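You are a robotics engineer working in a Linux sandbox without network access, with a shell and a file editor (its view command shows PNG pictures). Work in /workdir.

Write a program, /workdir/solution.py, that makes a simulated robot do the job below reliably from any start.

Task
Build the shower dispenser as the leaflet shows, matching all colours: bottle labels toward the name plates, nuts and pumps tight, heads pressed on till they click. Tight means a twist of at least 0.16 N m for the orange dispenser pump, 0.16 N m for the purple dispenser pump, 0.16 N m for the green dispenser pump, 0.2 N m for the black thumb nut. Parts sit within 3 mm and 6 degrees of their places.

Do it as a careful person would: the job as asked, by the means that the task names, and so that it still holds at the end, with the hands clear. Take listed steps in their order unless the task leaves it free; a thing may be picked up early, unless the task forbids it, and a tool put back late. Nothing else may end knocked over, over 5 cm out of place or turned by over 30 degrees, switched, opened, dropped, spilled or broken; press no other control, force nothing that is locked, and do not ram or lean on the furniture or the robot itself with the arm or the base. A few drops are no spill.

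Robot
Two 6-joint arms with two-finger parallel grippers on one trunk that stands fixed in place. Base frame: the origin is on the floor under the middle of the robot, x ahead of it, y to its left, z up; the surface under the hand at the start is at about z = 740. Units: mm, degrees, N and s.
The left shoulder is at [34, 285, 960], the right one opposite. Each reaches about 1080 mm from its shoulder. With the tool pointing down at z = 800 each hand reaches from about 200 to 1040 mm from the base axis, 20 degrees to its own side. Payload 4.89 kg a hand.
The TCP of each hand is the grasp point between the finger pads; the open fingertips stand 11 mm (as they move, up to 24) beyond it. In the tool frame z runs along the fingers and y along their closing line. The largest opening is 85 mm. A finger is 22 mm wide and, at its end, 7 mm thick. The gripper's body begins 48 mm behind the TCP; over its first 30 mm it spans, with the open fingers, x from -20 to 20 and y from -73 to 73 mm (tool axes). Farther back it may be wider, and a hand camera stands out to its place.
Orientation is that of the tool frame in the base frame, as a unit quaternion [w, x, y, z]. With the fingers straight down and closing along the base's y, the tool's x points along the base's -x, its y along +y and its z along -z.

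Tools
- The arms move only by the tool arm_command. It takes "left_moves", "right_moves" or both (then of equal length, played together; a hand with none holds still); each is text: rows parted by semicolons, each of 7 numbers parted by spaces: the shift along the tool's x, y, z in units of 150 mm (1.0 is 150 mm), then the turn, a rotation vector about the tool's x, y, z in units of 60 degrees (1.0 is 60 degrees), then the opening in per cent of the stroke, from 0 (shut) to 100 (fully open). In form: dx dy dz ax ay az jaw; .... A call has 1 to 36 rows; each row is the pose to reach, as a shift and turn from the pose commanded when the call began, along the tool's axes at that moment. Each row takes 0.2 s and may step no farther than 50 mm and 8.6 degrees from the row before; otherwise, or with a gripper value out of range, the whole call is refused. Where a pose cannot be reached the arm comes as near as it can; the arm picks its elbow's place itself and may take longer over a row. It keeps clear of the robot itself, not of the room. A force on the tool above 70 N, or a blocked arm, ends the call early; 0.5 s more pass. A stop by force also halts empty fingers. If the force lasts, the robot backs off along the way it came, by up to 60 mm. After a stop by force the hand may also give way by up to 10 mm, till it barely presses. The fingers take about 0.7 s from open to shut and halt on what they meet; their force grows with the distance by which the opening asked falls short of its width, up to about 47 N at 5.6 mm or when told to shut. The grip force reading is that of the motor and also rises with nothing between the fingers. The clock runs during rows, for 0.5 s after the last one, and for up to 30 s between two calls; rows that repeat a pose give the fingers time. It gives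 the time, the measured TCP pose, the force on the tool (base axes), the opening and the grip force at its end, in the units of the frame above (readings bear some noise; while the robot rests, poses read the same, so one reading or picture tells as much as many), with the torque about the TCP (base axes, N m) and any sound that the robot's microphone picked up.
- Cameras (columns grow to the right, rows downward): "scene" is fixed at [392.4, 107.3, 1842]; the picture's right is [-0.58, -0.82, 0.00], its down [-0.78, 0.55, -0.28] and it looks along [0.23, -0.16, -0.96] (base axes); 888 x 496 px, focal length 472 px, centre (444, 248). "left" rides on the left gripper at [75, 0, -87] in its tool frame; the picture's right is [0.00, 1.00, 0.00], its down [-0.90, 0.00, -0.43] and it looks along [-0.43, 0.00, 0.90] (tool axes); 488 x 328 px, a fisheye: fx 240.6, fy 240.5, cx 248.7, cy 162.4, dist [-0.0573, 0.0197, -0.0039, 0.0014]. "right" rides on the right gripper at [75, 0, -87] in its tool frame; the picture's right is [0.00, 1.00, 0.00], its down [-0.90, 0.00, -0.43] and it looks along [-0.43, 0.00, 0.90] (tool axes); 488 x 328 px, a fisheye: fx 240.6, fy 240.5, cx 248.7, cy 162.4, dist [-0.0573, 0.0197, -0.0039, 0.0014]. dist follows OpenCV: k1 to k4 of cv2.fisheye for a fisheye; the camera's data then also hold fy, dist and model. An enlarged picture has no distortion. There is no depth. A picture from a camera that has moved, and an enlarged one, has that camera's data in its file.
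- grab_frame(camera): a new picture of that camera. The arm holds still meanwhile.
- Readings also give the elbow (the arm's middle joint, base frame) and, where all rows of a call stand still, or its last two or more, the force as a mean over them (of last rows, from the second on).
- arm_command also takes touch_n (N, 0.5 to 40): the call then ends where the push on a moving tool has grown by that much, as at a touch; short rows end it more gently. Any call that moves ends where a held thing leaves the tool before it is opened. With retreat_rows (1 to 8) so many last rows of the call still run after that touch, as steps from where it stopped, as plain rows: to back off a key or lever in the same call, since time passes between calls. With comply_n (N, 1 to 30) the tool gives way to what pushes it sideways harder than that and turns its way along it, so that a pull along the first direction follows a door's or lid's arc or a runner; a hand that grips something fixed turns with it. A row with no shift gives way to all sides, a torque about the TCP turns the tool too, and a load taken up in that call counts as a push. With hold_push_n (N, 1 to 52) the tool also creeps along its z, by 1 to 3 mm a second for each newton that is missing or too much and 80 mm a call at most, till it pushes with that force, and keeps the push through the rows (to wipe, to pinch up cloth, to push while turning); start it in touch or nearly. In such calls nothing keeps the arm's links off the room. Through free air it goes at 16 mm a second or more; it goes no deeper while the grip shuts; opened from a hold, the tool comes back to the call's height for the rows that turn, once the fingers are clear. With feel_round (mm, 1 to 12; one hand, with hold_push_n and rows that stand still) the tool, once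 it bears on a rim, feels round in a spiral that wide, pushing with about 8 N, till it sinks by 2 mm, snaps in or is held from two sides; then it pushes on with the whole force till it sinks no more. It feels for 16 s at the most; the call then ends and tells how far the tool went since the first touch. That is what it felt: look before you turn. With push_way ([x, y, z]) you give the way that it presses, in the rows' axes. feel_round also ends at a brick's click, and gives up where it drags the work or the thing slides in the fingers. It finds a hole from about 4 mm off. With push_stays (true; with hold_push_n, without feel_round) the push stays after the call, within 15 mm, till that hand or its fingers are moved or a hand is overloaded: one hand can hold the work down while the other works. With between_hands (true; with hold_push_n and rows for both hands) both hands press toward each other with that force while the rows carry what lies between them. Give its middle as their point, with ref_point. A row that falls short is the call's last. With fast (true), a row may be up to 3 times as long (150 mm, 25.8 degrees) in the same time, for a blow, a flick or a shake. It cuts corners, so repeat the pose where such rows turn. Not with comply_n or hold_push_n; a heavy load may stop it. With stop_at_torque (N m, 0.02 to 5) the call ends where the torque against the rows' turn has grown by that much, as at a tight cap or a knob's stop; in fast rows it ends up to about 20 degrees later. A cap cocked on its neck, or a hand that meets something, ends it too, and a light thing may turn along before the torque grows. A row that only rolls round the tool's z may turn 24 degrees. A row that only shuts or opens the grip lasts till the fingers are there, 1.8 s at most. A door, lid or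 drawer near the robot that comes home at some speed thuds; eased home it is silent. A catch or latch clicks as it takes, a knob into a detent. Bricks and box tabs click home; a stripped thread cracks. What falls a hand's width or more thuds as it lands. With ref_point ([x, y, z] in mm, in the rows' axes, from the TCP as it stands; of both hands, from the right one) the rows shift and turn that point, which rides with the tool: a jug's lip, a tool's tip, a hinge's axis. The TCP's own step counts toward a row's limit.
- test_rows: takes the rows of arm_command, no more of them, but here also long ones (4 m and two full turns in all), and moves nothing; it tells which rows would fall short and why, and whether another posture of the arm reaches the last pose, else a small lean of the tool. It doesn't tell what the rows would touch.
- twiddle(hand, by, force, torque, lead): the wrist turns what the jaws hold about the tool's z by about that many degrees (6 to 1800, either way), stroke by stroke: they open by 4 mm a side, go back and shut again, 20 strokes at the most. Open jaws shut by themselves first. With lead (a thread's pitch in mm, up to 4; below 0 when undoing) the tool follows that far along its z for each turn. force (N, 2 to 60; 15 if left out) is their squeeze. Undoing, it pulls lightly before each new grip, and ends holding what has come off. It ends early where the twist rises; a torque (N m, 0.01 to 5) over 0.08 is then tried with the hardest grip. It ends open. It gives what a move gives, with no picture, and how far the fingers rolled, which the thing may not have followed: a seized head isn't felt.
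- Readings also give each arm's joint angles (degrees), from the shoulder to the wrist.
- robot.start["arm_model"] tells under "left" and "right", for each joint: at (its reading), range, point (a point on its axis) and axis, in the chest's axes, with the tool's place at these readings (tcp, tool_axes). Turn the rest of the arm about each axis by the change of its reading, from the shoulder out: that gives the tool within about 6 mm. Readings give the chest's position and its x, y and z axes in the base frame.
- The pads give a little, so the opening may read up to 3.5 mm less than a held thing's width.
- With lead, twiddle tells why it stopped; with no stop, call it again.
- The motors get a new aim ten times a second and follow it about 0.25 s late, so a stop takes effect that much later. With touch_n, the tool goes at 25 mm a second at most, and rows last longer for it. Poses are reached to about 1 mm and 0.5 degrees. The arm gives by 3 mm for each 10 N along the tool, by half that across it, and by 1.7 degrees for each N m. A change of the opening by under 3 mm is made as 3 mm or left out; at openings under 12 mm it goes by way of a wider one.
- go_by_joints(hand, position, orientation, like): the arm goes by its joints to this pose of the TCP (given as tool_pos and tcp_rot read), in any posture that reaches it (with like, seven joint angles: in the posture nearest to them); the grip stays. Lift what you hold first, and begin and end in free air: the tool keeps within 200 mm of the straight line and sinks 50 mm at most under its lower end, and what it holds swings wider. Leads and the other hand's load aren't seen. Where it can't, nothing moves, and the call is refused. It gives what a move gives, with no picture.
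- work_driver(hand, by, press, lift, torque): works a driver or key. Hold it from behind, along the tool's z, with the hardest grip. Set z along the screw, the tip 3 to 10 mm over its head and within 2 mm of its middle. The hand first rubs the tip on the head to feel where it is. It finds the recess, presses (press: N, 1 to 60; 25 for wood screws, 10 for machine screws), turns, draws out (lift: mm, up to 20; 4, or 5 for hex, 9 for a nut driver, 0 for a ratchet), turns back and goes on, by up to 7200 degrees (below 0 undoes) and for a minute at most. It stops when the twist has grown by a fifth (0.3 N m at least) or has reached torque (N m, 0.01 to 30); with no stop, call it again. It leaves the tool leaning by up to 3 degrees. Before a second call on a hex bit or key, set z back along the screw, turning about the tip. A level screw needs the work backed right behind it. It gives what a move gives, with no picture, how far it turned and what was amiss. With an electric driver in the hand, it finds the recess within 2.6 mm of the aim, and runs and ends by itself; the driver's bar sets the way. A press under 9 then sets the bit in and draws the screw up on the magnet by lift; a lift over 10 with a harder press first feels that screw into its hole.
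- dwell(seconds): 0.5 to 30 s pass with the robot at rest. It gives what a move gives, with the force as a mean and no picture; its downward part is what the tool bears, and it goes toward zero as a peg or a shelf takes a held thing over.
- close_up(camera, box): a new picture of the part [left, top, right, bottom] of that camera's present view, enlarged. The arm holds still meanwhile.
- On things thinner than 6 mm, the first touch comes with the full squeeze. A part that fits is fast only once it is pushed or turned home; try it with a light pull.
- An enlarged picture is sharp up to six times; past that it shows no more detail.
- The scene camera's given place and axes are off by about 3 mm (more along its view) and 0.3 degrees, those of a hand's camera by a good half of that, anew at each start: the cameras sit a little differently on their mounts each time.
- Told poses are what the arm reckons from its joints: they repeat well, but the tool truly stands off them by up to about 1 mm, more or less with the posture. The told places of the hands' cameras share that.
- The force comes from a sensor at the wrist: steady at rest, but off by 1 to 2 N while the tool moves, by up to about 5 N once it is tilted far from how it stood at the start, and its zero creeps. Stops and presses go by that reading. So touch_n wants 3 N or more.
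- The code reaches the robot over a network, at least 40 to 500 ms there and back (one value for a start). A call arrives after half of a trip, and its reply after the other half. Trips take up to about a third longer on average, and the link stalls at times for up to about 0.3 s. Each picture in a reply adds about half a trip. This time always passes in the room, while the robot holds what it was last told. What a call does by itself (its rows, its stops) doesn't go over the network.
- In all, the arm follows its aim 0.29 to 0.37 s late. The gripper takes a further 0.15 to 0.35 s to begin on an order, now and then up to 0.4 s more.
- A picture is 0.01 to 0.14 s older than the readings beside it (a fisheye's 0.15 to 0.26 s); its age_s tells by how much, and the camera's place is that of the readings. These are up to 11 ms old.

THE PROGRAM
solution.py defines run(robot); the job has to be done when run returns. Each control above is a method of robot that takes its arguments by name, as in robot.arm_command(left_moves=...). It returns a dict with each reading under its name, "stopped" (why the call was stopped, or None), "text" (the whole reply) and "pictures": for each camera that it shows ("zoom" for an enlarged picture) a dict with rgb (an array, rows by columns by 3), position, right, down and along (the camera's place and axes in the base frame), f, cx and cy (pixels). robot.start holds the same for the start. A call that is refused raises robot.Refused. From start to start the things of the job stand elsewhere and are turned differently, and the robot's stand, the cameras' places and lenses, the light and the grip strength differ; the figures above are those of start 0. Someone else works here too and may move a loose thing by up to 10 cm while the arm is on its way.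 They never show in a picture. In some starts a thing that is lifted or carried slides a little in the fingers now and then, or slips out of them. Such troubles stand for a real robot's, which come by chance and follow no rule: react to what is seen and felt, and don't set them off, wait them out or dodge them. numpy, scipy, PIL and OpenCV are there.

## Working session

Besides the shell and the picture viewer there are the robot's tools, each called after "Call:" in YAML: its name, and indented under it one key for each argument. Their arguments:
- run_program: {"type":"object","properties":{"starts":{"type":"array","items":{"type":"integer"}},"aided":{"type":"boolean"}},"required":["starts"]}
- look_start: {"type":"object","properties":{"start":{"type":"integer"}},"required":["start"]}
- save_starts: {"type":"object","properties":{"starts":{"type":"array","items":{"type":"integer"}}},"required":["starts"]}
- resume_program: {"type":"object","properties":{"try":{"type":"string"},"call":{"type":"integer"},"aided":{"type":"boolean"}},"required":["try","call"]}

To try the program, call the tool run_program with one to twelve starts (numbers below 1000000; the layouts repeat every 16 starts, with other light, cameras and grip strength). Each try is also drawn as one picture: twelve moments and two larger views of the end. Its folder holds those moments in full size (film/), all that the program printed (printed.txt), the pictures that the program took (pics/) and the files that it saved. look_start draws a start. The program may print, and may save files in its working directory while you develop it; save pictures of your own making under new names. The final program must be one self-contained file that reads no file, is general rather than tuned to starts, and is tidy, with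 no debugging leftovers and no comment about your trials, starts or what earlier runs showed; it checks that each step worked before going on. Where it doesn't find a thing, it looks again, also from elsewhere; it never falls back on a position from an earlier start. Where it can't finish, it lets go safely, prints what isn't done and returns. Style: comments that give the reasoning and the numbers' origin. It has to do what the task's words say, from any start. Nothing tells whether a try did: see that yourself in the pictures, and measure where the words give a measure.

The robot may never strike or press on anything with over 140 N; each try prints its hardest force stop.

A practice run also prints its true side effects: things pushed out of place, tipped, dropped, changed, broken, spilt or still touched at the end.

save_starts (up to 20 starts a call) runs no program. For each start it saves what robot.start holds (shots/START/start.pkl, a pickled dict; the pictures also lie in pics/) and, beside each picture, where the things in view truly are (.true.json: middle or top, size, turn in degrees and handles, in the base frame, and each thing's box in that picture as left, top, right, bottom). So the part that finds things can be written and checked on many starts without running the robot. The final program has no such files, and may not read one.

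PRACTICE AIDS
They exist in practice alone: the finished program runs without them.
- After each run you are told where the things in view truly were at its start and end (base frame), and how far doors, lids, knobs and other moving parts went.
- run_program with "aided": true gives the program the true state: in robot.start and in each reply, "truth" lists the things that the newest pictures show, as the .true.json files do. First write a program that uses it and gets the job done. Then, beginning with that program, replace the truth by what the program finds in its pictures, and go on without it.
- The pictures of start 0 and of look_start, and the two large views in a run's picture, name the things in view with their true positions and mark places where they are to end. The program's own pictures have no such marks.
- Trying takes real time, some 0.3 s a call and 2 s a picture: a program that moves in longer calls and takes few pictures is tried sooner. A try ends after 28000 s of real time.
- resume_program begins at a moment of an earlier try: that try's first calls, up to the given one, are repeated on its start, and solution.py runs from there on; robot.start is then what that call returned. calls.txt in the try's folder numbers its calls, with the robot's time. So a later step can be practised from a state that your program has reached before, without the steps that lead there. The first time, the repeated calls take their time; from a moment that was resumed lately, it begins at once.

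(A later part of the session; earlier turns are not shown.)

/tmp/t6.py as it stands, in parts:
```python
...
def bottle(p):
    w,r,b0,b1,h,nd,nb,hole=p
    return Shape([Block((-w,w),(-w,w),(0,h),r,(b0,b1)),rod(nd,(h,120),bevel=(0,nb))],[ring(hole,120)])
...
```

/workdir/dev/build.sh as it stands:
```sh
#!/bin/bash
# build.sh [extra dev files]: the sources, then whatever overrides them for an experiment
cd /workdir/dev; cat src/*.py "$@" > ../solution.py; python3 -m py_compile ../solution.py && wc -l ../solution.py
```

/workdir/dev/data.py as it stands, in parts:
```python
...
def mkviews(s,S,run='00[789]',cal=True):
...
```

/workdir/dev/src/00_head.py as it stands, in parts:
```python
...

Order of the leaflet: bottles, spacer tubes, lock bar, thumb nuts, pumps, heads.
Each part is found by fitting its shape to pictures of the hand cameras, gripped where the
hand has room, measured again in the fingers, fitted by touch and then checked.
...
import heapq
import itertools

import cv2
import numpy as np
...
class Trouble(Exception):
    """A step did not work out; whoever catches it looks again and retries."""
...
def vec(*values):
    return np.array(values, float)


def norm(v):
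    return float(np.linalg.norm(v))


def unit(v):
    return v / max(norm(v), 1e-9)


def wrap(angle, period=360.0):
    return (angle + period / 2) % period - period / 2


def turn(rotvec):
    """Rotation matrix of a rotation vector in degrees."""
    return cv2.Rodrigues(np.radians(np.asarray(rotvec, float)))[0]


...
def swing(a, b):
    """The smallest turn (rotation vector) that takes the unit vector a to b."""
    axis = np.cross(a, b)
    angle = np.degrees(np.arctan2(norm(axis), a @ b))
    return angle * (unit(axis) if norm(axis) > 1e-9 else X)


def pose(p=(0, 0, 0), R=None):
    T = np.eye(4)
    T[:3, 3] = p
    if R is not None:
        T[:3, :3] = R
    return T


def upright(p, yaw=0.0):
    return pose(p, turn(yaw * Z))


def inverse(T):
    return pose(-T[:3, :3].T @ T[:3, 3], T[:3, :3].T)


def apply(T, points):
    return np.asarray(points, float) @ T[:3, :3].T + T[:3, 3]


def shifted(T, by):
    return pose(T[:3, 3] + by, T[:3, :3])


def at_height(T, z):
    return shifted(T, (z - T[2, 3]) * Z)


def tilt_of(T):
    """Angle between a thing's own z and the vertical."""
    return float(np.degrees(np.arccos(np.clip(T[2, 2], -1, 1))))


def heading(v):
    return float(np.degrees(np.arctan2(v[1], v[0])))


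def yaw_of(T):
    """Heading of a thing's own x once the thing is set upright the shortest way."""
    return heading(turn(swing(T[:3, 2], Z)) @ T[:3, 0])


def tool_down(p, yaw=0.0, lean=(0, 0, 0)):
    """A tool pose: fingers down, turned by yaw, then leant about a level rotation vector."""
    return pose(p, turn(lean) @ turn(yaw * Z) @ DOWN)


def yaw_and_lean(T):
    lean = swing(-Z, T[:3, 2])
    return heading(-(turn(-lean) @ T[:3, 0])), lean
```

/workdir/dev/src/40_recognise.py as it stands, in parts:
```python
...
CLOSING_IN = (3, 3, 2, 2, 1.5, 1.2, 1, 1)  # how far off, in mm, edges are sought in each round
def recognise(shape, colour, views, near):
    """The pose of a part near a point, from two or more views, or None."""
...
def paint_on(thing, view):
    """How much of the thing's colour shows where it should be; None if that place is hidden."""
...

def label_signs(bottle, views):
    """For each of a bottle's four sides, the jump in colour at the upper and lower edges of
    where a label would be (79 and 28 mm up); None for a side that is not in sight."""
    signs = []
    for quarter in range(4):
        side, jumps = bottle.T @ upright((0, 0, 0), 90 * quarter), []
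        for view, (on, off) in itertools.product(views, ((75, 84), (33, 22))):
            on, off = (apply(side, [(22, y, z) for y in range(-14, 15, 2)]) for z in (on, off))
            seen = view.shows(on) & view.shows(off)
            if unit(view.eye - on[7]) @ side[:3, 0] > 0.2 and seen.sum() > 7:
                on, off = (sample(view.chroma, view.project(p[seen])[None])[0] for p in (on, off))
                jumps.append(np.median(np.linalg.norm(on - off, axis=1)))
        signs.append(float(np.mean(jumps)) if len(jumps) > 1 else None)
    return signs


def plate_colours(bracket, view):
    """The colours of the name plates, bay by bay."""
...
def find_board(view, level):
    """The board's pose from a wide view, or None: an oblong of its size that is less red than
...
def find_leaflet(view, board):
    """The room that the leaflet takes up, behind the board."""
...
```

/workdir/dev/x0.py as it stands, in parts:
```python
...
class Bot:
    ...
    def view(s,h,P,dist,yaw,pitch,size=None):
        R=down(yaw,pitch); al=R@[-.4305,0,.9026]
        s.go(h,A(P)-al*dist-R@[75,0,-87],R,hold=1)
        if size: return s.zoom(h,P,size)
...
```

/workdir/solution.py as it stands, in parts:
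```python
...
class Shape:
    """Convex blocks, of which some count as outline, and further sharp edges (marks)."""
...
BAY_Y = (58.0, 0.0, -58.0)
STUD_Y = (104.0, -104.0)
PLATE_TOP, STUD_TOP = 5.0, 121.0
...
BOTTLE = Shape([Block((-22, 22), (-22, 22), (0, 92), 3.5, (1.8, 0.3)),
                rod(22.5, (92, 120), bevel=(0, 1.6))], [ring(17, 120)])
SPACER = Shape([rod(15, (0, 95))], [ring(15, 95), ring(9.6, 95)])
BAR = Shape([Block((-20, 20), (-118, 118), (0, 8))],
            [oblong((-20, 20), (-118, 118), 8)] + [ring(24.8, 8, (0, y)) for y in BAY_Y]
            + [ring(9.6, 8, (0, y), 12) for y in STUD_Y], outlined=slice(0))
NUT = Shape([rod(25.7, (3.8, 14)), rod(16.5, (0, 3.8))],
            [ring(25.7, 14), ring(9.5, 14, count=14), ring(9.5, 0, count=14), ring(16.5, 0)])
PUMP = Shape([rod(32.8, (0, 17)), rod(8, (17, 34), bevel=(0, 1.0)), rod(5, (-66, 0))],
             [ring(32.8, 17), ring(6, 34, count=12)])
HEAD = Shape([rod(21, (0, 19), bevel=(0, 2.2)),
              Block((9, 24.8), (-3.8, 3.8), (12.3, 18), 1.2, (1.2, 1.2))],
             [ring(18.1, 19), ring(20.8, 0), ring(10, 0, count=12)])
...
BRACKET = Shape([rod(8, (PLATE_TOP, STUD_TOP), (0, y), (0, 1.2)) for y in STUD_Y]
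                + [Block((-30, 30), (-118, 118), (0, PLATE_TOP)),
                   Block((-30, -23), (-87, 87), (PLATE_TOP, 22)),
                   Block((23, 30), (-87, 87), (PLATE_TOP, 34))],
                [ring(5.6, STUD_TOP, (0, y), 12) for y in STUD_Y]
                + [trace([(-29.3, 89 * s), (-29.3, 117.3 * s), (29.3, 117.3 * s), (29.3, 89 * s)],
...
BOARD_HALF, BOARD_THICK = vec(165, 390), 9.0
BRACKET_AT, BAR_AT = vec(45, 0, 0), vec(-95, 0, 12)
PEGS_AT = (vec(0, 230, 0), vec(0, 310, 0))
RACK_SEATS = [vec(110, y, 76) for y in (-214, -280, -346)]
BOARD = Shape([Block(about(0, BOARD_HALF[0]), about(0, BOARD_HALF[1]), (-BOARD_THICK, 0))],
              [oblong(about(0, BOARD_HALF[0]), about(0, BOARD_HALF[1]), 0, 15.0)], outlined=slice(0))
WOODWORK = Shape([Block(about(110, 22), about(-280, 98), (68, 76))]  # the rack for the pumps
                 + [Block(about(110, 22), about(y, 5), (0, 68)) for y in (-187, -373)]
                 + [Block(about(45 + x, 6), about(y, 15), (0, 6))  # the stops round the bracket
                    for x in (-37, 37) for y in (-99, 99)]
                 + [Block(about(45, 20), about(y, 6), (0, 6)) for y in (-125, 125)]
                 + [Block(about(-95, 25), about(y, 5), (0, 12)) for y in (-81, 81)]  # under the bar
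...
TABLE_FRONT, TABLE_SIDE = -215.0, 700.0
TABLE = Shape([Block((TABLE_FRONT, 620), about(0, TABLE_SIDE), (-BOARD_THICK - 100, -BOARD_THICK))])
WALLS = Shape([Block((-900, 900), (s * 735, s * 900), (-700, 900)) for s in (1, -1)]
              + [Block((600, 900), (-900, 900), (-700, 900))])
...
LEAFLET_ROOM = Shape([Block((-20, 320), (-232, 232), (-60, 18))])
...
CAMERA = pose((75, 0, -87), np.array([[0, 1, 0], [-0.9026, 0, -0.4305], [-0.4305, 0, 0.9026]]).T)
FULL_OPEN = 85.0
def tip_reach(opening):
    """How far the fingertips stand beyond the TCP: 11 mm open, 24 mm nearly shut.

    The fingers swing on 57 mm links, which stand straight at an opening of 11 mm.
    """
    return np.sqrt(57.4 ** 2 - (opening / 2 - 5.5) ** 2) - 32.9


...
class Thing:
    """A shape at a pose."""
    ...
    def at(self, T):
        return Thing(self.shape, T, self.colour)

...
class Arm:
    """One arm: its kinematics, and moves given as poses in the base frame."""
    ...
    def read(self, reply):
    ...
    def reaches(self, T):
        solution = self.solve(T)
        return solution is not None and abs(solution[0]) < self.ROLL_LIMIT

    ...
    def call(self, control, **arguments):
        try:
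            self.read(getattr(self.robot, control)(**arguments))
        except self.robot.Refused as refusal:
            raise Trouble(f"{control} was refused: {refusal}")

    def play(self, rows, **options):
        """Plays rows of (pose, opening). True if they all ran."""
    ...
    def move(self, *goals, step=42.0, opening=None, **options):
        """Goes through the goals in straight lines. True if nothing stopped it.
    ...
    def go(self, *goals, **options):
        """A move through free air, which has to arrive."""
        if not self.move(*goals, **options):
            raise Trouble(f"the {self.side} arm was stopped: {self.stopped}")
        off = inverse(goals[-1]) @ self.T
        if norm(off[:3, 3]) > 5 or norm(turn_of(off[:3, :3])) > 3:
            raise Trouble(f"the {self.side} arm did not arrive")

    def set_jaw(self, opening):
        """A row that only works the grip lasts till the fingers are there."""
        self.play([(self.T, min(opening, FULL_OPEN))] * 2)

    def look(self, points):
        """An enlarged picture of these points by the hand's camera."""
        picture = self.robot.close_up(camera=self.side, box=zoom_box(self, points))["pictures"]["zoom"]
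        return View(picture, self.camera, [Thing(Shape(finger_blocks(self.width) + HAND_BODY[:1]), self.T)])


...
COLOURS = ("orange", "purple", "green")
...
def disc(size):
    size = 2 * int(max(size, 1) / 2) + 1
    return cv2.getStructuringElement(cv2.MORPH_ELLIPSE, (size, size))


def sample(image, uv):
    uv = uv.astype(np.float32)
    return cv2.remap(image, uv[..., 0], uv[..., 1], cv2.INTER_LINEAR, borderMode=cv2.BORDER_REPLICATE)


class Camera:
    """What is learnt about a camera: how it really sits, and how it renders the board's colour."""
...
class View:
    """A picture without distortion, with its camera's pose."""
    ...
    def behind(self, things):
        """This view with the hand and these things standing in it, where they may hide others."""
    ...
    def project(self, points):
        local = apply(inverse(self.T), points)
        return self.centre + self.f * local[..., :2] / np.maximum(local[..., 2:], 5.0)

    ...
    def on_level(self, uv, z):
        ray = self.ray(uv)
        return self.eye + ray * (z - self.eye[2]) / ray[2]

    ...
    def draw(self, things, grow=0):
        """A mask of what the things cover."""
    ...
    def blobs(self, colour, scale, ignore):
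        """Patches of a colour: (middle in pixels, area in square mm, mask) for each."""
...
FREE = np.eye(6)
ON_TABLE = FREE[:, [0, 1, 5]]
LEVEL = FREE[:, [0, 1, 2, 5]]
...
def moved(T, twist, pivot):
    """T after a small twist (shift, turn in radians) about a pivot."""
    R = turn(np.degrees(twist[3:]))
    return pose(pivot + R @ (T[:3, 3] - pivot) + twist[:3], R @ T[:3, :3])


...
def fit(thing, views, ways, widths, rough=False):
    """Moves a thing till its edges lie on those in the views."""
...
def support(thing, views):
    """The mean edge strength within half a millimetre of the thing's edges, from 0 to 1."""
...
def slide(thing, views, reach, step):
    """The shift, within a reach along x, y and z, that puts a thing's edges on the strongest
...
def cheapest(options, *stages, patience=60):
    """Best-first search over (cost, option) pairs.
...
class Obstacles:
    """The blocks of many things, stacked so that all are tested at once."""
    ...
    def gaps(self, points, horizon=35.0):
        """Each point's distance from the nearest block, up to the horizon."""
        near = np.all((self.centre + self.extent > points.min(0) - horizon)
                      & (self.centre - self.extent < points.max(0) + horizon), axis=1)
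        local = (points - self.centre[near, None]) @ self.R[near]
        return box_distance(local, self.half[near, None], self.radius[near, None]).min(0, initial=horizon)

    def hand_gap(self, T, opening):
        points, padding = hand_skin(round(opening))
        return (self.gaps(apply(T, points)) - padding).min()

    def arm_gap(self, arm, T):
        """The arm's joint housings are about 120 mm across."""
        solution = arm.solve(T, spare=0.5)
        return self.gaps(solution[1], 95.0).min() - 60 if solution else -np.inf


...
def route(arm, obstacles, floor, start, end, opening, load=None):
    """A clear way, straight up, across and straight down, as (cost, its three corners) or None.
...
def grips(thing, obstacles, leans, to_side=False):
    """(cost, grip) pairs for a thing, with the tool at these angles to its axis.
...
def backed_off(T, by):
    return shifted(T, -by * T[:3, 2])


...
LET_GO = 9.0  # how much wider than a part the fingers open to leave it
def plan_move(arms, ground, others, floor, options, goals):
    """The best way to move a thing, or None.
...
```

```bash
cd /workdir/dev && cat > src/60_bench.py <<'EOF'
# ---------------------------------------------------------------------------------------------
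# The bench: what is where, and the looking that it takes to know
# ---------------------------------------------------------------------------------------------

KIT = {(shape, colour): 1 for shape in (BOTTLE, PUMP, HEAD) for colour in COLOURS}
KIT.update({(SPACER, None): 2, (BAR, None): 1, (NUT, "black"): 2})
HOLDERS = {SPACER: PEGS_AT, BAR: [BAR_AT], PUMP: RACK_SEATS}
TABLE_HEIGHT = 740.0  # as described; the hand cameras measure it

# Tool poses over the board for the left hand, mirrored for the right: x, y, z, yaw and lean.
# Turning the hand shows how its camera is turned and shifted, leaning it how far forward it sits.
CALIBRATION_POSES = [((-130, 0, 210), 0, (0, 0, 0)), ((-30, 40, 210), -90, (0, 0, 0)),
                     ((-30, -40, 210), 90, (0, 0, 0)), ((0, 130, 190), 0, (-30, 0, 0)),
                     ((-130, 0, 180), 90, (0, -30, 0))]
# Wide views: two that cover a half of the table, then those that see behind the rack, into the
# far corners and past whatever stands in the way.
SURVEY_POSES = [((-10, 150, 340), 0, (0, 12, 0)), ((-10, 400, 340), 0, (0, 12, 0))]
FURTHER_POSES = [((190, 290, 250), 0, (0, 0, 0)), ((-60, 0, 280), 0, (0, 0, 0)),
                 ((150, 430, 260), 90, (15, 0, 0)), ((-80, 430, 280), 0, (25, 0, 0)),
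                 ((120, 60, 230), 0, (0, -10, 0)), ((-160, 270, 230), 0, (0, -15, 0)),
                 ((220, 420, 260), 0, (10, -20, 0))]


def ball(middle, radius):
    return middle + radius * np.vstack([np.eye(3), -np.eye(3), np.zeros(3)])


class Bench:
    def __init__(self, robot):
        self.robot = robot
        self.arms = [Arm(robot, "left"), Arm(robot, "right")]
        self.board = self.leaflet = self.bracket = self.colours = None
        self.loose, self.fitted = [], {}

    # -- The map ------------------------------------------------------------------------------

    @property
    def floor(self):
        return self.board[2, 3]

    def ground(self):
        return [Thing(BOARD, self.board), Thing(TABLE, self.board)]

    def others(self, without=None):
        things = [Thing(WOODWORK, self.board), Thing(WALLS, self.board), self.leaflet, self.bracket,
                  *self.loose, *self.fitted.values()]
        return [thing for thing in things if thing is not without]

    def of_kind(self, shape, colour):
        return [t for t in self.loose if t.shape is shape and t.colour == colour]

    def missing(self):
        known = collections.Counter((t.shape, t.colour) for t in [*self.loose, *self.fitted.values()])
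        return [kind for kind, count in KIT.items() if known[kind] < count]

    def replace(self, old, new):
        self.loose = [t for t in self.loose if t is not old] + ([new] if new else [])
        return new

    # -- Getting about ------------------------------------------------------------------------

    @staticmethod
    def parking(arm):
        """High, beside the trunk: out of the other arm's way and of the scene camera's."""
        return tool_down((330, 370 * arm.sign, 1100))

    def nearest_arm(self, point):
        return self.arms[int(point[1] < self.board[1, 3])]

    def park(self, arm):
        if norm(arm.T[:3, 3] - self.parking(arm)[:3, 3]) > 20:
            self.travel(arm, self.parking(arm), alone=False)

    def travel(self, arm, goal, opening=FULL_OPEN, load=None, alone=True):
        """Takes the hand to a pose, with the other arm out of the way."""
        if alone:
            self.park(self.arms[arm is self.arms[0]])
        obstacles = Obstacles(self.ground() + self.others())
        width = opening if load is None else arm.width
        for stops in ([goal], [self.parking(arm), goal]):
            ways = [route(arm, obstacles, self.floor, a, b, width, load) for a, b in zip([arm.T] + stops, stops)]
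            if all(ways):
                corners = [T for _, way in ways for T in way]
                if load is None:
                    return arm.go(*corners, opening=opening)
                return arm.go(*corners[:-1])  # a load stays up, to be let down by touch
        raise Trouble(f"no way for the {arm.side} arm")

    def over_board(self, arm, place, yaw, lean):
        mirror = vec(1, arm.sign, 1)
        return self.board @ tool_down(mirror * place, yaw * arm.sign, mirror * lean * arm.sign)

    def viewpoint(self, arm, points, screens, earlier, facing):
        """A tool pose from which the camera sees some points unhidden, and from a new side."""
        middle, radius = points.mean(0), np.linalg.norm(points - points.mean(0), axis=1).max()
        obstacles = Obstacles(self.ground() + self.others())
        screens = [t for t in screens if Obstacles([t]).gaps(middle[None], 250.0)[0] < 250]
        points, spread = points[::len(points) // 40 + 1], min(13, 3 + radius / 8)
        yaw_now = yaw_and_lean(arm.T)[0]

        def sides():
            for azimuth, zenith in itertools.product(range(0, 360, 30), (15, 28, 42, 58)):
                way = turn(azimuth * Z) @ turn(zenith * Y) @ Z
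                # The fingertips are 100 mm under the camera, and are to clear a standing bottle.
                eye = middle + way * max(175 + 1.6 * radius, (self.floor + 245 - middle[2]) / way[2])
                apart = min([norm(swing(way, unit(e - middle))) for e in earlier] + [50])
                yield (0.3 * abs(zenith - 28) + (50 - apart)
                       + (0 if facing is None else 200 * max(0, 0.45 - way @ facing))), eye

        def sight_lines(eye):
            entry = np.min([t.entry(eye, points - eye) for t in screens] + [np.full(len(points), np.inf)], 0)
            yield 100 * np.mean(entry < 0.99) + 15 * np.mean(np.isfinite(entry)), eye

        def stances(eye):
            way = unit(middle - eye)
            for yaw, lean in itertools.product(range(-135, 136, 45), (0, 0.5, 1)):
                R = tool_down(eye, yaw, lean * swing(-Z, way))[:3, :3]
                x, y, z = way @ R
                ahead, aside = np.degrees(np.arctan2([-x, abs(y)], z))
                T = pose(eye - R @ CAMERA[:3, 3], R)
                # Between -13 and 37 degrees from the tool's axis no finger is in the picture.
                if -12 + spread < ahead < 37 - spread and aside < 33 and arm.reaches(T):
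                    yield abs(yaw - yaw_now) / 12 + norm(T[:3, 3] - arm.T[:3, 3]) / 50 + 14 * lean, T

        def has_room(T):
            if min(obstacles.hand_gap(T, FULL_OPEN), obstacles.arm_gap(arm, T)) > 18:
                yield 0, T

        T = cheapest(sides(), sight_lines, stances, has_room, patience=300)
        if T is None:
            raise Trouble("no place to look from")
        return T

    def study(self, arm, points, subject=None, earlier=(), count=2, facing=None):
        """Adds close views of some points, which belong to the subject if that is on the map."""
        views, screens = list(earlier), self.others(subject)
        middle, radius = points.mean(0), np.linalg.norm(points - points.mean(0), axis=1).max()
        for _ in range(count):
            self.travel(arm, self.viewpoint(arm, points, screens, [v.eye for v in views], facing))
            views.append(arm.look(ball(middle, radius + 28)).behind(screens + self.ground()))
        return views

    # -- First bearings -----------------------------------------------------------------------

    def take_bearings(self):
        for arm in self.arms:
            arm.go(at_height(arm.T, max(arm.T[2, 3], 1040)), self.parking(arm), opening=FULL_OPEN)
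        scene = View(self.robot.grab_frame(camera="scene")["pictures"]["scene"], Camera())
        self.board = find_board(scene, TABLE_HEIGHT + BOARD_THICK)
        for arm in self.arms:
            if self.board is None:
                arm.go(tool_down((540, 100 * arm.sign, 1250)))
                wide = arm.look(np.array([(x, y, TABLE_HEIGHT) for x in (400, 950) for y in (-600, 600)]))
                self.board = find_board(wide, TABLE_HEIGHT + BOARD_THICK)
                arm.go(self.parking(arm))
        if self.board is None:
            raise Trouble("the parts board is not to be seen")
        self.leaflet = find_leaflet(scene, self.board)
        self.bracket = Thing(BRACKET, self.board @ pose(BRACKET_AT))
        levels = [self.calibrate(arm) for arm in self.arms]
        self.board = at_height(self.board, np.mean(levels))
        self.bracket = self.bracket.at(at_height(self.bracket.T, self.floor))

    def calibrate(self, arm):
        """Learns a hand camera's errors on the bar and the bracket; gives the board's level."""
        views = []
        for stance in CALIBRATION_POSES:
            self.travel(arm, self.over_board(arm, *stance))
            corners = [(x, y, z) for x, z in ((-135, 20), (95, 0), (45, 125)) for y in (-140, 140)]
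            views.append(arm.look(apply(self.board, corners)).behind([]))
        both = Thing(Shape([BOARD.blocks[0]], [BAR.marks + BAR_AT, BRACKET.marks + BRACKET_AT], slice(0)), self.board)
        both = fit(slide(both, views, (24, 24, 0), 2)[0], views, LEVEL, (5, 4, 3))
        bar, bracket = Thing(BAR, both.T @ pose(BAR_AT)), Thing(BRACKET, both.T @ pose(BRACKET_AT))
        bar, = calibrate([bar], views, arm.camera, (4, 3, 2, 1.5))
        bracket = slide(bracket.at(at_height(bracket.T, bar.T[2, 3] - BAR_AT[2])), views, (4, 4, 0), 0.5)[0]
        bar, bracket = calibrate([bar, bracket], views, arm.camera, (1.5, 1.2, 1, 1, 1))
        if support(bracket, views) < 0.5:
            raise Trouble("the bracket is not to be seen")
        self.bracket, self.board = bracket, bracket.T @ pose(-BRACKET_AT)
        bare = apply(self.board, [(x, y, 0) for x in range(-60, -10, 5) for y in range(-120, 121, 10)])
        arm.camera.tint = np.median(np.vstack([sample(v.chroma, v.project(bare)[None])[0] for v in views]), axis=0)
        self.colours = plate_colours(bracket, views[0])
        return self.floor

    # -- Finding parts ------------------------------------------------------------------------

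    def at_rest(self, thing, views):
        """Sets a thing exactly upright, if it is nearly so on the board, the table or its holder."""
        T = thing.T
        if thing.shape in (SPACER, BAR) and T[2, 2] < 0:  # these are the same either way up
            T = T @ pose(2 * thing.shape.bulk, turn(180 * Y))
        levels = self.floor + vec(0, -BOARD_THICK, *[at[2] for at in HOLDERS.get(thing.shape, [])])
        level = levels[np.abs(levels - T[2, 3]).argmin()]
        if tilt_of(T) > 4 or abs(level - T[2, 3]) > 3.5:
            return thing.at(T)
        return fit(thing.at(upright((*T[:2, 3], level), yaw_of(T))), views, ON_TABLE, (1.5, 1, 1))

    def measure(self, arm, thing):
        """Looks closely at a loose thing and updates the map; None if it is not there."""
        views = self.study(arm, thing.points, thing)
        found = None
        if thing.colour and not self.in_holder(thing):
            found = recognise(thing.shape, thing.colour, views, thing.middle)
        else:
            guess = fit(slide(thing, views, (6, 6, 0), 1.0)[0], views, FREE, CLOSING_IN[2:])
            found = guess if support(guess, views) > 0.35 else None
        found = self.replace(thing, found and self.at_rest(found, views))
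        if found and found.shape is BOTTLE:
            found = self.replace(found, self.turned_to_label(arm, found, views))
        return found

    def in_holder(self, thing):
        return any(norm(apply(self.board, at) - thing.T[:3, 3]) < 8 for at in HOLDERS.get(thing.shape, []))

    def turned_to_label(self, arm, bottle, views):
        """The same bottle, with its frame's x on the side that bears the label."""
        for attempt in range(4):
            signs = label_signs(bottle, views)
            open_sides = [k for k in range(4) if signs[k] is None]
            best = max(range(4), key=lambda k: signs[k] or 0)
            if (signs[best] or 0) > 0.2 or len(open_sides) == 1:
                quarter = best if (signs[best] or 0) > 0.2 else open_sides[0]
                return bottle.at(bottle.T @ upright((0, 0, 0), 90 * quarter))
            normals = [bottle.T[:3, :3] @ turn(90 * k * Z) @ X for k in open_sides or range(4)]
            normals = [n for n in normals if n[2] > -0.7]
            views = self.study(arm, bottle.points, bottle, views, 1, normals[attempt % len(normals)])
        raise Trouble(f"the {bottle.colour} bottle's label is not to be seen")

    def wide_view(self, arm, stance):
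        """A view of the table from a stance, drawn in toward the shoulder if out of reach."""
        T, obstacles = self.over_board(arm, *stance), Obstacles(self.others())
        for _ in range(12):
            if arm.reaches(T) and min(obstacles.hand_gap(T, FULL_OPEN), obstacles.arm_gap(arm, T)) > 20:
                break
            T = shifted(T, 20 * unit(vec(1, 1, 0) * (self.board[:3, 3] + (-400, 200 * arm.sign, 0) - T[:3, 3])))
        self.travel(arm, T)
        corners = [(x, y, 350) for x in (-300, 140) for y in (-230, 230)]
        return arm.look(apply(arm.T, corners))

    def sightings(self, view):
        """Patches of colour on the table that no known thing explains: (area, colour, point)."""
        scale = float(view.scale(view.on_level(view.centre, self.floor)))
        hand, found = view.draw(view.hand, 5), []
        for colour in sorted({colour for _, colour in self.missing() if colour}):
            alike = [t for t in self.others() if t.shape is not WALLS and (
                colour == "black" or t.colour == colour or t.shape is LEAFLET_ROOM
                or t.shape is (WOODWORK if colour == "orange" else None))]
            plates = [] if len(self.fitted) > 5 else [Thing(Shape(BRACKET.blocks[3:4]), self.bracket.T)]
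            for uv, area, mask in view.blobs(colour, scale, hand | view.draw(alike + plates, 3 + 3 * scale)):
                point = view.on_level(uv, self.floor + (45 if area > 1500 else 5))
                x, y, _ = apply(inverse(self.board), point)
                if TABLE_FRONT - 50 * (area > 1500) < x < 500 and abs(y) < TABLE_SIDE and area > 60:
                    found.append((nut_likeness(view, mask, scale) if colour == "black" else area, colour, point))
        return found

    def examine(self, colour, point, large):
        """Looks closely at a sighting, and puts what it is on the map."""
        arm = self.nearest_arm(point)
        views = self.study(arm, ball(point, 65 if large else 25))
        for shape in (BOTTLE, NUT, HEAD, PUMP):
            if (shape, colour) in self.missing():
                thing = recognise(shape, colour, views, point)
                if thing and all(norm(thing.middle - t.middle) > 12 for t in self.others()):
                    self.loose.append(self.at_rest(thing, views))
                    return

    def check_holders(self, views):
        """Puts on the map the spacers, bar and pumps that are in their holders."""
        for shape, places in HOLDERS.items():
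            for place in places:
                T = self.board @ pose(place)
                colours = [colour for s, colour in self.missing() if s is shape]
                if not colours or any(norm(t.T[:3, 3] - T[:3, 3]) < 15 for t in self.loose):
                    continue
                if shape is PUMP:
                    paints = {c: max(paint_on(Thing(PUMP, T, c), v) or 0 for v in views) for c in COLOURS}
                    # The rack's wood has something of orange, so the other colours go first.
                    colour = max(paints, key=lambda c: paints[c] * (0.3 if c == "orange" else 1))
                    if colour not in colours:
                        continue
                self.loose.append(Thing(shape, T, colour if shape is PUMP else None))

    def follow_up(self, views, tried):
        """Examines what these views show of the missing parts, the largest first."""
        for thing in self.loose:
            paints = [paint_on(thing, v.behind(self.others(thing))) for v in views if thing.colour]
            if max((p for p in paints if p is not None), default=1) < 0.1:
                self.replace(thing, None)
        while True:
            fresh = [s for view in views for s in self.sightings(view)
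                     if s[0] > 0 and all(s[1] != colour or norm(s[2] - point) > 25 for colour, point in tried)]
            if not fresh:
                return
            merit, colour, point = max(fresh, key=lambda s: s[0])
            tried.append((colour, point))
            try:
                self.examine(colour, point, merit > 1500)
            except Trouble as trouble:
                print("passing over a sighting:", trouble)

    def survey(self, wanted=()):
        """Looks the table over; goes on from further places while a wanted kind is missing."""
        views = [self.wide_view(arm, stance) for arm in self.arms[::-1] for stance in SURVEY_POSES]
        self.check_holders(views)
        self.follow_up(views, [])
        for stance, arm in itertools.product(FURTHER_POSES, self.arms[::-1]):
            if all(self.of_kind(*kind) for kind in wanted):
                break
            self.follow_up([self.wide_view(arm, stance)], [])


EOF
cat > src/70_job.py <<'EOF'
# ---------------------------------------------------------------------------------------------
# Handling the parts
# ---------------------------------------------------------------------------------------------

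TOUCH = 5.0  # N; the force reading is off by up to 2 N while the tool moves
# A nut or a pump meets its thread this far over its seat, and a head its catch.
STAND_OFF = {NUT: 7.0, PUMP: 6.0, HEAD: 6.0}
# Pitch, and the twist to reach: the 0.2 and 0.16 N m asked for, with 40 % in hand.
THREADS = {NUT: (1.25, 0.28), PUMP: (3.0, 0.23)}
# The turns about its axis that leave a part the same.
ALIKE = {BOTTLE: (0,), HEAD: (0,), BAR: (0, 180)}
# Where to try again when a part comes down on a rim: two rings, a chamfer's width apart.
RETRIES = [r * turn(a * Z) @ X for r, step in ((1.4, 60), (2.8, 36)) for a in range(0, 360, step)]

# seat is the part's pose in the bracket's frame; mate names the step whose part it goes on.
Step = collections.namedtuple("Step", "name shape colour seat mate")


def stages(colours):
    """The leaflet's steps. The heights add up from the parts' sizes."""
    bays, studs = list(zip(colours, BAY_Y)), list(zip(("left", "right"), STUD_Y))
    return [
        [Step(f"{c} bottle", BOTTLE, c, upright((0, y, 5), 180), None) for c, y in bays],
        [Step(f"{side} spacer", SPACER, None, upright((0, y, 5)), None) for side, y in studs],
        [Step("lock bar", BAR, None, upright((0, 0, 100)), None)],
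        [Step(f"{side} nut", NUT, "black", upright((0, y, 108)), None) for side, y in studs],
        [Step(f"{c} pump", PUMP, c, upright((0, y, 113)), f"{c} bottle") for c, y in bays],
        [Step(f"{c} head", HEAD, c, upright((0, y, 138), 180), f"{c} pump") for c, y in bays],
    ]


class Hold:
    """A part in a hand."""

    def __init__(self, arm, thing, grip):
        self.arm, self.thing, self.grip = arm, thing, grip
        # The pads have drawn the part to the middle and squared it; the rest is as it lay.
        seen, planned = inverse(arm.T) @ thing.T, inverse(grip.G)
        self.part = pose(planned[:3, 3] + (seen - planned)[:3, 3] * (1, 0, 1), planned[:3, :3])
        self.first_sight = None

    def check(self):
        """The opening may read 3.5 mm under a held part's width."""
        if not -4 < self.arm.width - self.grip.width < 3:
            raise Trouble(f"the fingers stand at {self.arm.width:.1f} mm, not on a part of {self.grip.width} mm")

    def watch(self):
        """Measures how the part has slid or swung between the pads since the first call."""
        self.check()
        T, thing = self.arm.T, self.thing.at(self.arm.T @ self.part)
        views = [self.arm.look(ball(thing.middle, thing.shape.radius + 14)).behind([])]
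        ways = np.zeros((6, 4))
        ways[:3, 0], ways[:3, 1], ways[3:, 2] = T[:3, 0], T[:3, 2], T[:3, 1]
        ways = ways[:, :3]
        if self.first_sight is None:
            seen = fit(thing, views, ways, (1.5, 1, 1, 0.8))
            self.first_sight = inverse(T) @ seen.T, self.part, support(seen, views)
            return
        first, gripped, _ = self.first_sight
        pivot = apply(T, (tip_reach(self.grip.width) - 6) * Z)
        guesses = [thing.at(moved(thing.T, ways @ (dx, dz, np.radians(swung)), pivot))
                   for dx in (0, -4, 4) for dz in (0, 4, 8, 13) for swung in (0, -7, 7, -15, 15)]
        seen = max((fit(g, views, ways, (3, 2, 1.5, 1, 1, 0.8)) for g in guesses), key=lambda g: support(g, views))
        self.part = inverse(T) @ seen.T @ inverse(first) @ gripped

    def tool_for(self, goal):
        return goal @ inverse(self.part)

    @property
    def load(self):
        return apply(self.part, self.thing.shape.skin)


class Job:
    def __init__(self, robot):
        self.bench = Bench(robot)
        self.hold = None
        self.done = set()

    # -- Picking up and putting down ----------------------------------------------------------

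    def plan(self, thing, leans, goals, to_side=False):
        bench = self.bench
        ground, others = bench.ground(), bench.others(thing)
        obstacles = Obstacles(ground + others)
        things = [thing]
        if thing.shape is SPACER and tilt_of(thing.T) > 45:  # either end may become the top
            things.append(thing.at(thing.T @ pose(2 * SPACER.bulk, turn(180 * Y))))
        options = [(cost, (t, grip)) for t in things for cost, grip in grips(t, obstacles, leans, to_side)]
        return plan_move(bench.arms, ground, others, bench.floor, options, goals)

    def pick(self, plan, listed):
        """Takes the thing as planned; listed is its entry on the map."""
        bench, (arm, thing, grip, opening, _) = self.bench, plan
        bench.travel(arm, backed_off(thing.T @ grip.G, grip.back), opening)
        # A last look: someone may have moved it while the arm was on its way.
        views = [arm.look(ball(thing.middle, thing.shape.radius + 16)).behind(bench.others(listed))]
        seen = fit(slide(thing, views, (3, 3, 0), 0.6)[0], views, ON_TABLE, (1.5, 1, 1, 0.8))
        painted = paint_on(seen, views[0]) if thing.colour else None
        if support(seen, views) < 0.3 or (painted is not None and painted < 0.3):
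            bench.replace(listed, None)
            raise Trouble("it is no longer there")
        T = seen.T @ grip.G
        arm.go(backed_off(T, grip.back))
        if not arm.move(T, touch_n=TOUCH) and norm(arm.T[:3, 3] - T[:3, 3]) > 2.5:
            arm.go(backed_off(T, grip.back))
            raise Trouble("the fingers met something")
        bench.replace(listed, None)
        arm.set_jaw(0)
        self.hold = Hold(arm, seen, grip)
        self.hold.watch()

    def carry(self, goal):
        """Takes the held part to over its goal."""
        hold = self.hold
        self.bench.travel(hold.arm, hold.tool_for(goal), load=hold.load)
        hold.watch()

    def lower(self, goal, reach=4.0):
        """Lets the held part down till it touches; gives its height over the goal."""
        arm, T = self.hold.arm, self.hold.tool_for(goal)
        arm.go(at_height(T, max(arm.T[2, 3], T[2, 3])))
        if arm.T[2, 3] < T[2, 3] + 12 or arm.move(shifted(T, 10 * Z), touch_n=TOUCH):
            arm.move(shifted(T, -reach * Z), step=1.5, touch_n=TOUCH)
        self.hold.check()
        return arm.T[2, 3] - T[2, 3]

    def let_go(self):
        arm, grip = self.hold.arm, self.hold.grip
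        self.hold = None
        arm.set_jaw(grip.width + LET_GO)
        arm.go(backed_off(arm.T, grip.back))

    def insert(self, goal):
        """Lets the held part down into its place, trying round it if it lands on a rim."""
        arm = self.hold.arm
        for aside in [np.zeros(3)] + RETRIES:
            if self.lower(shifted(goal, aside)) < (2.0 if self.hold.thing.shape is HEAD else 3.0):
                return
            arm.go(shifted(arm.T, 4 * Z))
            self.hold.watch()
        raise Trouble("it does not go in")

    def free_spots(self, thing):
        """Places on the board with room round them, the roomiest and nearest first."""
        bench = self.bench
        spots = apply(bench.board, [(x, s * y, 0) for x in (-110, -60, -10) for y in range(170, 340, 40) for s in (1, -1)])
        room = Obstacles(bench.others(thing)).gaps(spots + 20 * Z, 90.0)
        costs = 90 - room + np.linalg.norm(spots - thing.middle, axis=1) / 10
        return [spots[i] for i in np.argsort(costs)[:3] if room[i] > 40]

    def rearrange(self, thing):
        """Stands a part up at a free spot, or else lays it there so that that can be done next."""
        spots, leans = self.free_spots(thing), range(-165, 166, 15)

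        def goals(grip):
            R = turn(swing(grip.up, Z))
            R = turn(-heading(R @ (Z if grip.up[2] == 0 else X)) * Z) @ R
            height = -(thing.shape.points @ grip.up).min() * Z - (R @ thing.shape.bulk) * (1, 1, 0)
            for (rank, spot), yaw in itertools.product(enumerate(spots), range(0, 360, 30)):
                # Lying with its top toward the robot, a part is taken with the hand leaning that way.
                away = abs(yaw - 180) / 6 if grip.up[2] == 0 else 0
                yield 4 * rank + away, upright(spot, yaw) @ pose(height, R)

        plan = thing.shape is not PUMP and self.plan(thing, leans, goals) or self.plan(thing, leans, goals, True)
        if not plan:
            raise Trouble("there is no room to take it")
        self.pick(plan, thing)
        self.carry(plan.goal)
        self.lower(plan.goal, reach=8)
        put = self.hold.thing.at(plan.arm.T @ self.hold.part)
        self.let_go()
        self.bench.loose.append(put)

    # -- Fitting ------------------------------------------------------------------------------

    def measure_seat(self, arm, step):
        """Where a part has to go, as this arm sees it."""
        bench = self.bench
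        nominal = bench.bracket.T @ step.seat
        mate = bench.fitted.get(step.mate, bench.bracket)
        whole = step.shape in (BOTTLE, BAR)
        top = apply(bench.bracket.T, (*step.seat[:2, 3], max(STUD_TOP, step.seat[2, 3]) - 2))
        views = bench.study(arm, mate.points if whole else ball(top, 8), mate)
        ways = ON_TABLE if whole else FREE[:, :2]
        seen = fit(slide(mate, views, (3, 3, 0), 0.5)[0], views, ways, (1.2, 1, 0.8, 0.8))
        if support(seen, views) < 0.3:
            raise Trouble("its place is not to be seen")
        if whole:
            bench.bracket = seen
        if step.mate:
            return pose((*seen.T[:2, 3], nominal[2, 3]), nominal[:3, :3])
        return seen.T @ step.seat

    def tighten(self, arm, step):
        lead, torque = THREADS[step.shape]
        rolled = 0.0
        while rolled < 1.6 * 360 * STAND_OFF[step.shape] / lead:
            arm.call("twiddle", hand=arm.side, by=1800, force=15, torque=torque, lead=lead)
            arm.jaw = arm.width
            rolled += float(re.search(r"fingers rolled: (-?[\d.]+)", arm.text)[1]) + 1
            if "rose to the torque" in arm.text:
                return
            if arm.stopped:
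                raise Trouble(f"turning was stopped: {arm.stopped}")
        raise Trouble("it turns without getting tight")

    def press(self, arm):
        """Presses a head on, harder and harder till it clicks."""
        arm.heard = ""
        for force in (18, 26, 32):
            arm.play([(arm.T, arm.jaw)] * 7, hold_push_n=force, push_way=list(-arm.T[2, :3]))
            if "snap" in arm.heard:
                return True
        return False

    def verify(self, arm, step):
        """Looks whether a part sits in its place, and notes it as fitted."""
        bench = self.bench
        wanted = bench.fitted[step.name]
        views = bench.study(arm, wanted.points, wanted)
        seen = fit(wanted, views, LEVEL, CLOSING_IN)
        self.last = seen, views
        return seen

    def fit_part(self, step):
        bench = self.bench
        nominal = bench.bracket.T @ step.seat
        if not bench.of_kind(step.shape, step.colour):
            bench.survey([(step.shape, step.colour)])
        candidates = bench.of_kind(step.shape, step.colour)
        if not candidates:
            raise Trouble("it is not to be found")
        thing = min(candidates, key=lambda t: norm(t.middle - nominal[:3, 3]))
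        thing = bench.measure(bench.nearest_arm(thing.middle), thing)
        if not thing:
            raise Trouble("it is not where it was")
        spins = ALIKE.get(step.shape, range(0, 360, 30))
        leans = {NUT: (0,), BAR: (0,), PUMP: range(-75, 76, 15), SPACER: range(-75, 76, 15)}.get(step.shape, (0, -15, 15, -30, 30))
        meeting = shifted(nominal, STAND_OFF.get(step.shape, 0) * Z)
        plan = self.plan(thing, leans, lambda grip: [(0, meeting @ upright((0, 0, 0), a)) for a in spins])
        if not plan:
            return self.rearrange(thing)
        arm = plan.arm
        seat = self.measure_seat(arm, step)
        goal = shifted(seat, STAND_OFF.get(step.shape, 0) * Z) @ inverse(meeting) @ plan.goal
        self.pick(plan, thing)
        self.carry(goal)
        self.insert(goal)
        bench.fitted[step.name] = Thing(step.shape, seat, step.colour)
        if step.shape in THREADS:
            self.tighten(arm, step)
        if step.shape is HEAD:
            print("snap", self.press(arm))
        self.let_go()
        self.verify(arm, step)
        self.done.add(step.name)

    def recover(self):
        if self.hold:
            self.let_go()

    def build(self):
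        self.bench.take_bearings()
        self.bench.survey([(BOTTLE, colour) for colour in COLOURS])
        for stage in stages(self.bench.colours):
            pending = collections.deque(stage)
            for _ in range(5 * len(stage) + 3):
                step = pending[0]
                try:
                    self.fit_part(step)
                except Trouble as trouble:
                    print(f"{step.name}: {trouble}")
                    self.recover()
                    pending.rotate(-1)
                if step.name in self.done:
                    pending.remove(step)
                if not pending:
                    break
            else:
                return


def run(robot):
    job = Job(robot)
    job.build()
    for arm in job.bench.arms:
        job.bench.park(arm)
EOF
python3 - <<'EOF'
p='src/00_head.py'; s=open(p).read()
s=s.replace("import itertools\n","import itertools\nimport re\n")
open(p,'w').write(s)
p='src/40_recognise.py'; s=open(p).read()
s=s.replace("def label_signs(",'''def nut_likeness(view, mask, scale):
    """Above 0 for a dark patch that could be a nut: solid, and sharp-edged unlike a shadow."""
    solid = cv2.morphologyEx(mask.astype(np.uint8), cv2.MORPH_OPEN, disc(10 * scale))
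    area = solid.sum() / scale ** 2
    if not 150 < area < 1400:
        return 0.0
    inside, around = solid > 0, cv2.dilate(solid, disc(12 * scale)) > cv2.dilate(solid, disc(6 * scale))
    dark = np.median(view.light[around]) - np.percentile(view.light[inside], 15)
    return float(100 * (dark - 0.3))


def label_signs(''')
open(p,'w').write(s)
EOF
./build.sh; cat > /tmp/t10.py <<'EOF'
import sys,time; sys.path.insert(0,'/workdir/dev')
from data import *; import solution as S
from solution import *
np.set_printoptions(precision=0,suppress=True,linewidth=200)
class R: pass
for s in (0,5,8,9,13):
    V,truth,B,cams=mkviews(s,S)
    r=R(); r.start=pickle.load(open(f'/workdir/shots/{s}/start.pkl','rb'))
    b=Bench(r); sc=V[0][2]; b.board=find_board(sc,749); print('board',b.board[:3,3]-B); b.board=pose(B); b.leaflet=find_leaflet(sc,b.board); b.bracket=Thing(BRACKET,b.board@pose(BRACKET_AT))
    vs=[v for t,_,v in V if t=='survey']
    print(plate_colours(b.bracket,[v for t,_,v in V if t=='calib'][0]))
    b.check_holders(vs); print([(t.colour,t.T[1,3]-B[1]) for t in b.loose])
    for v in vs:
        out=[]
        for a,c,p in b.sightings(v):
            if a==0: continue
            d=min([norm(p[:2]-t['centre'][:2]) for t in truth if t['name'].startswith(c)])
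            out.append('%s%d@%d%s'%(c[0],a,d,(p-B)[:2] if d>40 else ''))
        print('  ',' '.join(out))
    L=[(tag,v) for tag,side,v in V if 'bottle' in tag]
    for (tag,a),(t2,c) in zip(L[::2],L[1::2]):
        if t2!=tag: continue
        t=[t for t in a.truth if t['name']==tag][0]
        vs=[v.behind([]) for v in(a,c)]
        g=recognise(BOTTLE,tag.split()[0],vs,vec(*t['centre']))
        if g: print('   label',[None if x is None else round(x,2) for x in label_signs(g,vs)],round(wrap(t['yaw']-90-yaw_of(g.T))/90)%4)
EOF
python3 /tmp/t10.py
```

```text
1776 ../solution.py
board [ 6. -1.  0.]
('orange', 'purple', 'green')
[(None, np.float64(230.0)), (None, np.float64(310.0)), (None, np.float64(0.0)), ('green', np.float64(-214.0)), ('orange', np.float64(-280.0)), ('purple', np.float64(-346.0))]
   b100@14 b-8@280[ -1. 335.] b-11@330[ 15. 385.] g6153@8 o2935@375[-228.  522.] o2121@414[-223.  564.] o2167@433[-207.  588.] o5150@1 p3575@2
   b88@1 b-15@87[-90. 142.] b-8@116[-94. 200.] b-2@288[-17. 356.] b-23@187[ -3. 193.] g6908@9 o3708@5 p4713@7
   b5@3 b-15@189[  98. -348.] g653@2 o516@2
   b93@11 b5@176[-163.  -63.] b0@60[-163.   53.] b33@0 g717@3 o516@1
   label [None, 0.02, 0.04, None] 3
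   label [None, None, 0.01, 0.01] 1
   label [None, None, 0.59, 0.02] 2
board [-1. -2.  0.]
('orange', 'purple', 'green')
[(None, np.float64(230.0)), (None, np.float64(310.0)), (None, np.float64(0.0)), ('green', np.float64(-214.0)), ('orange', np.float64(-280.0)), ('purple', np.float64(-346.0))]
   b87@2 b23@127[-84. 356.] g4684@6 o3216@357[-229.  522.] o2365@396[-224.  564.] o2682@413[-209.  587.] o4463@19 o465@18 o197@560[152. 684.] p4012@5
   b78@3 b-4@219[-162.   53.] b-18@130[-79. 190.] g4721@5 o368@224[-215.  382.] o4091@5 p933@3 p5843@9
   b7@2 g804@3
   b2@270[-165.  -71.] b24@2 g799@5 o2055@190[-221. -345.] o770@3 p812@3
   label [0.59, 0.02, 0.02, None] 0
   label [None, 0.01, 0.02, None] 3
   label [None, 0.03, 0.03, None] 0
board [-6. 14.  0.]
('orange', 'purple', 'green')
[(None, np.float64(230.0)), (None, np.float64(310.0)), (None, np.float64(0.0)), ('green', np.float64(-214.0)), ('orange', np.float64(-280.0)), ('purple', np.float64(-346.0))]
   b27@109[ 52. 349.] b27@3 b-20@58[ 39. 297.] b14@65[110. 226.] g4627@20 g556@19 o3232@471[-230.  522.] o2461@498[-224.  565.] o2671@503[-209.  585.] o295@19 o681@59[133. 140.] o119@490[154. 684.] p3575@9
   b15@0 g5108@5 o171@20 o2841@18 p5117@6
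   b56@0 g739@3 o361@2 p113@13
   b2@360[-162.  -68.] b0@307[-162.   12.] b64@2 g885@3 o626@1 p134@13
   label [None, 0.01, 0.5, 0.03] 2
   label [None, 0.45, 0.01, None] 1
   label [None, 0.02, 0.02, None] 0
board [-8.  1.  0.]
('orange', 'purple', 'green')
[(None, np.float64(230.0)), (None, np.float64(310.0)), (None, np.float64(0.0)), ('green', np.float64(-214.0)), ('orange', np.float64(-280.0)), ('purple', np.float64(-346.0))]
   b47@1 g4708@6 o2861@382[-231.  520.] o5218@427[-217.  576.] o5670@8 p4939@26
   b13@0 b-19@70[-84. 183.] b-10@147[ -4. 190.] g5375@6 o2174@248[-224.  362.] o3508@4 p1020@3 p407@59[194. 306.]
   b17@4 b-19@124[   8. -367.] b-6@186[  83. -293.] g757@6 o534@2
   b0@239[-165.  -77.] b28@1 g806@3 o1907@227[-222. -347.] o700@4 p907@3
   label [None, 0.02, 0.04, 0.44] 3
   label [None, 0.36, 0.01, None] 3
   label [0.01, 0.01, 0.01, None] 3
board [1. 4. 0.]
('orange', 'purple', 'green')
[(None, np.float64(230.0)), (None, np.float64(310.0)), (None, np.float64(0.0)), ('green', np.float64(-214.0)), ('orange', np.float64(-280.0)), ('purple', np.float64(-346.0))]
   b5@0 g5291@6 o9742@507[-226.  519.] o2642@543[-209.  585.] o147@29 o99@510[155. 682.] p4332@6
   b-2@322[-163.   26.] b1@272[-163.  -65.] b28@0 g5448@9 o6492@405[-223.  342.] o2649@414[-223.  -20.] o96@407[-211.  -26.] o4095@0 p221@5 p4163@11
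   b5@1 g519@4 o8107@345[-223. -532.] o183@327[-213. -387.] o523@1 p292@10
   b2@261[-223.  -99.] b1@236[-159. -101.] b-24@230[-130. -102.] b32@2 g607@4 o3893@338[-219. -357.] o4082@333[-223. -263.] o600@2 o96@24 p841@4
```

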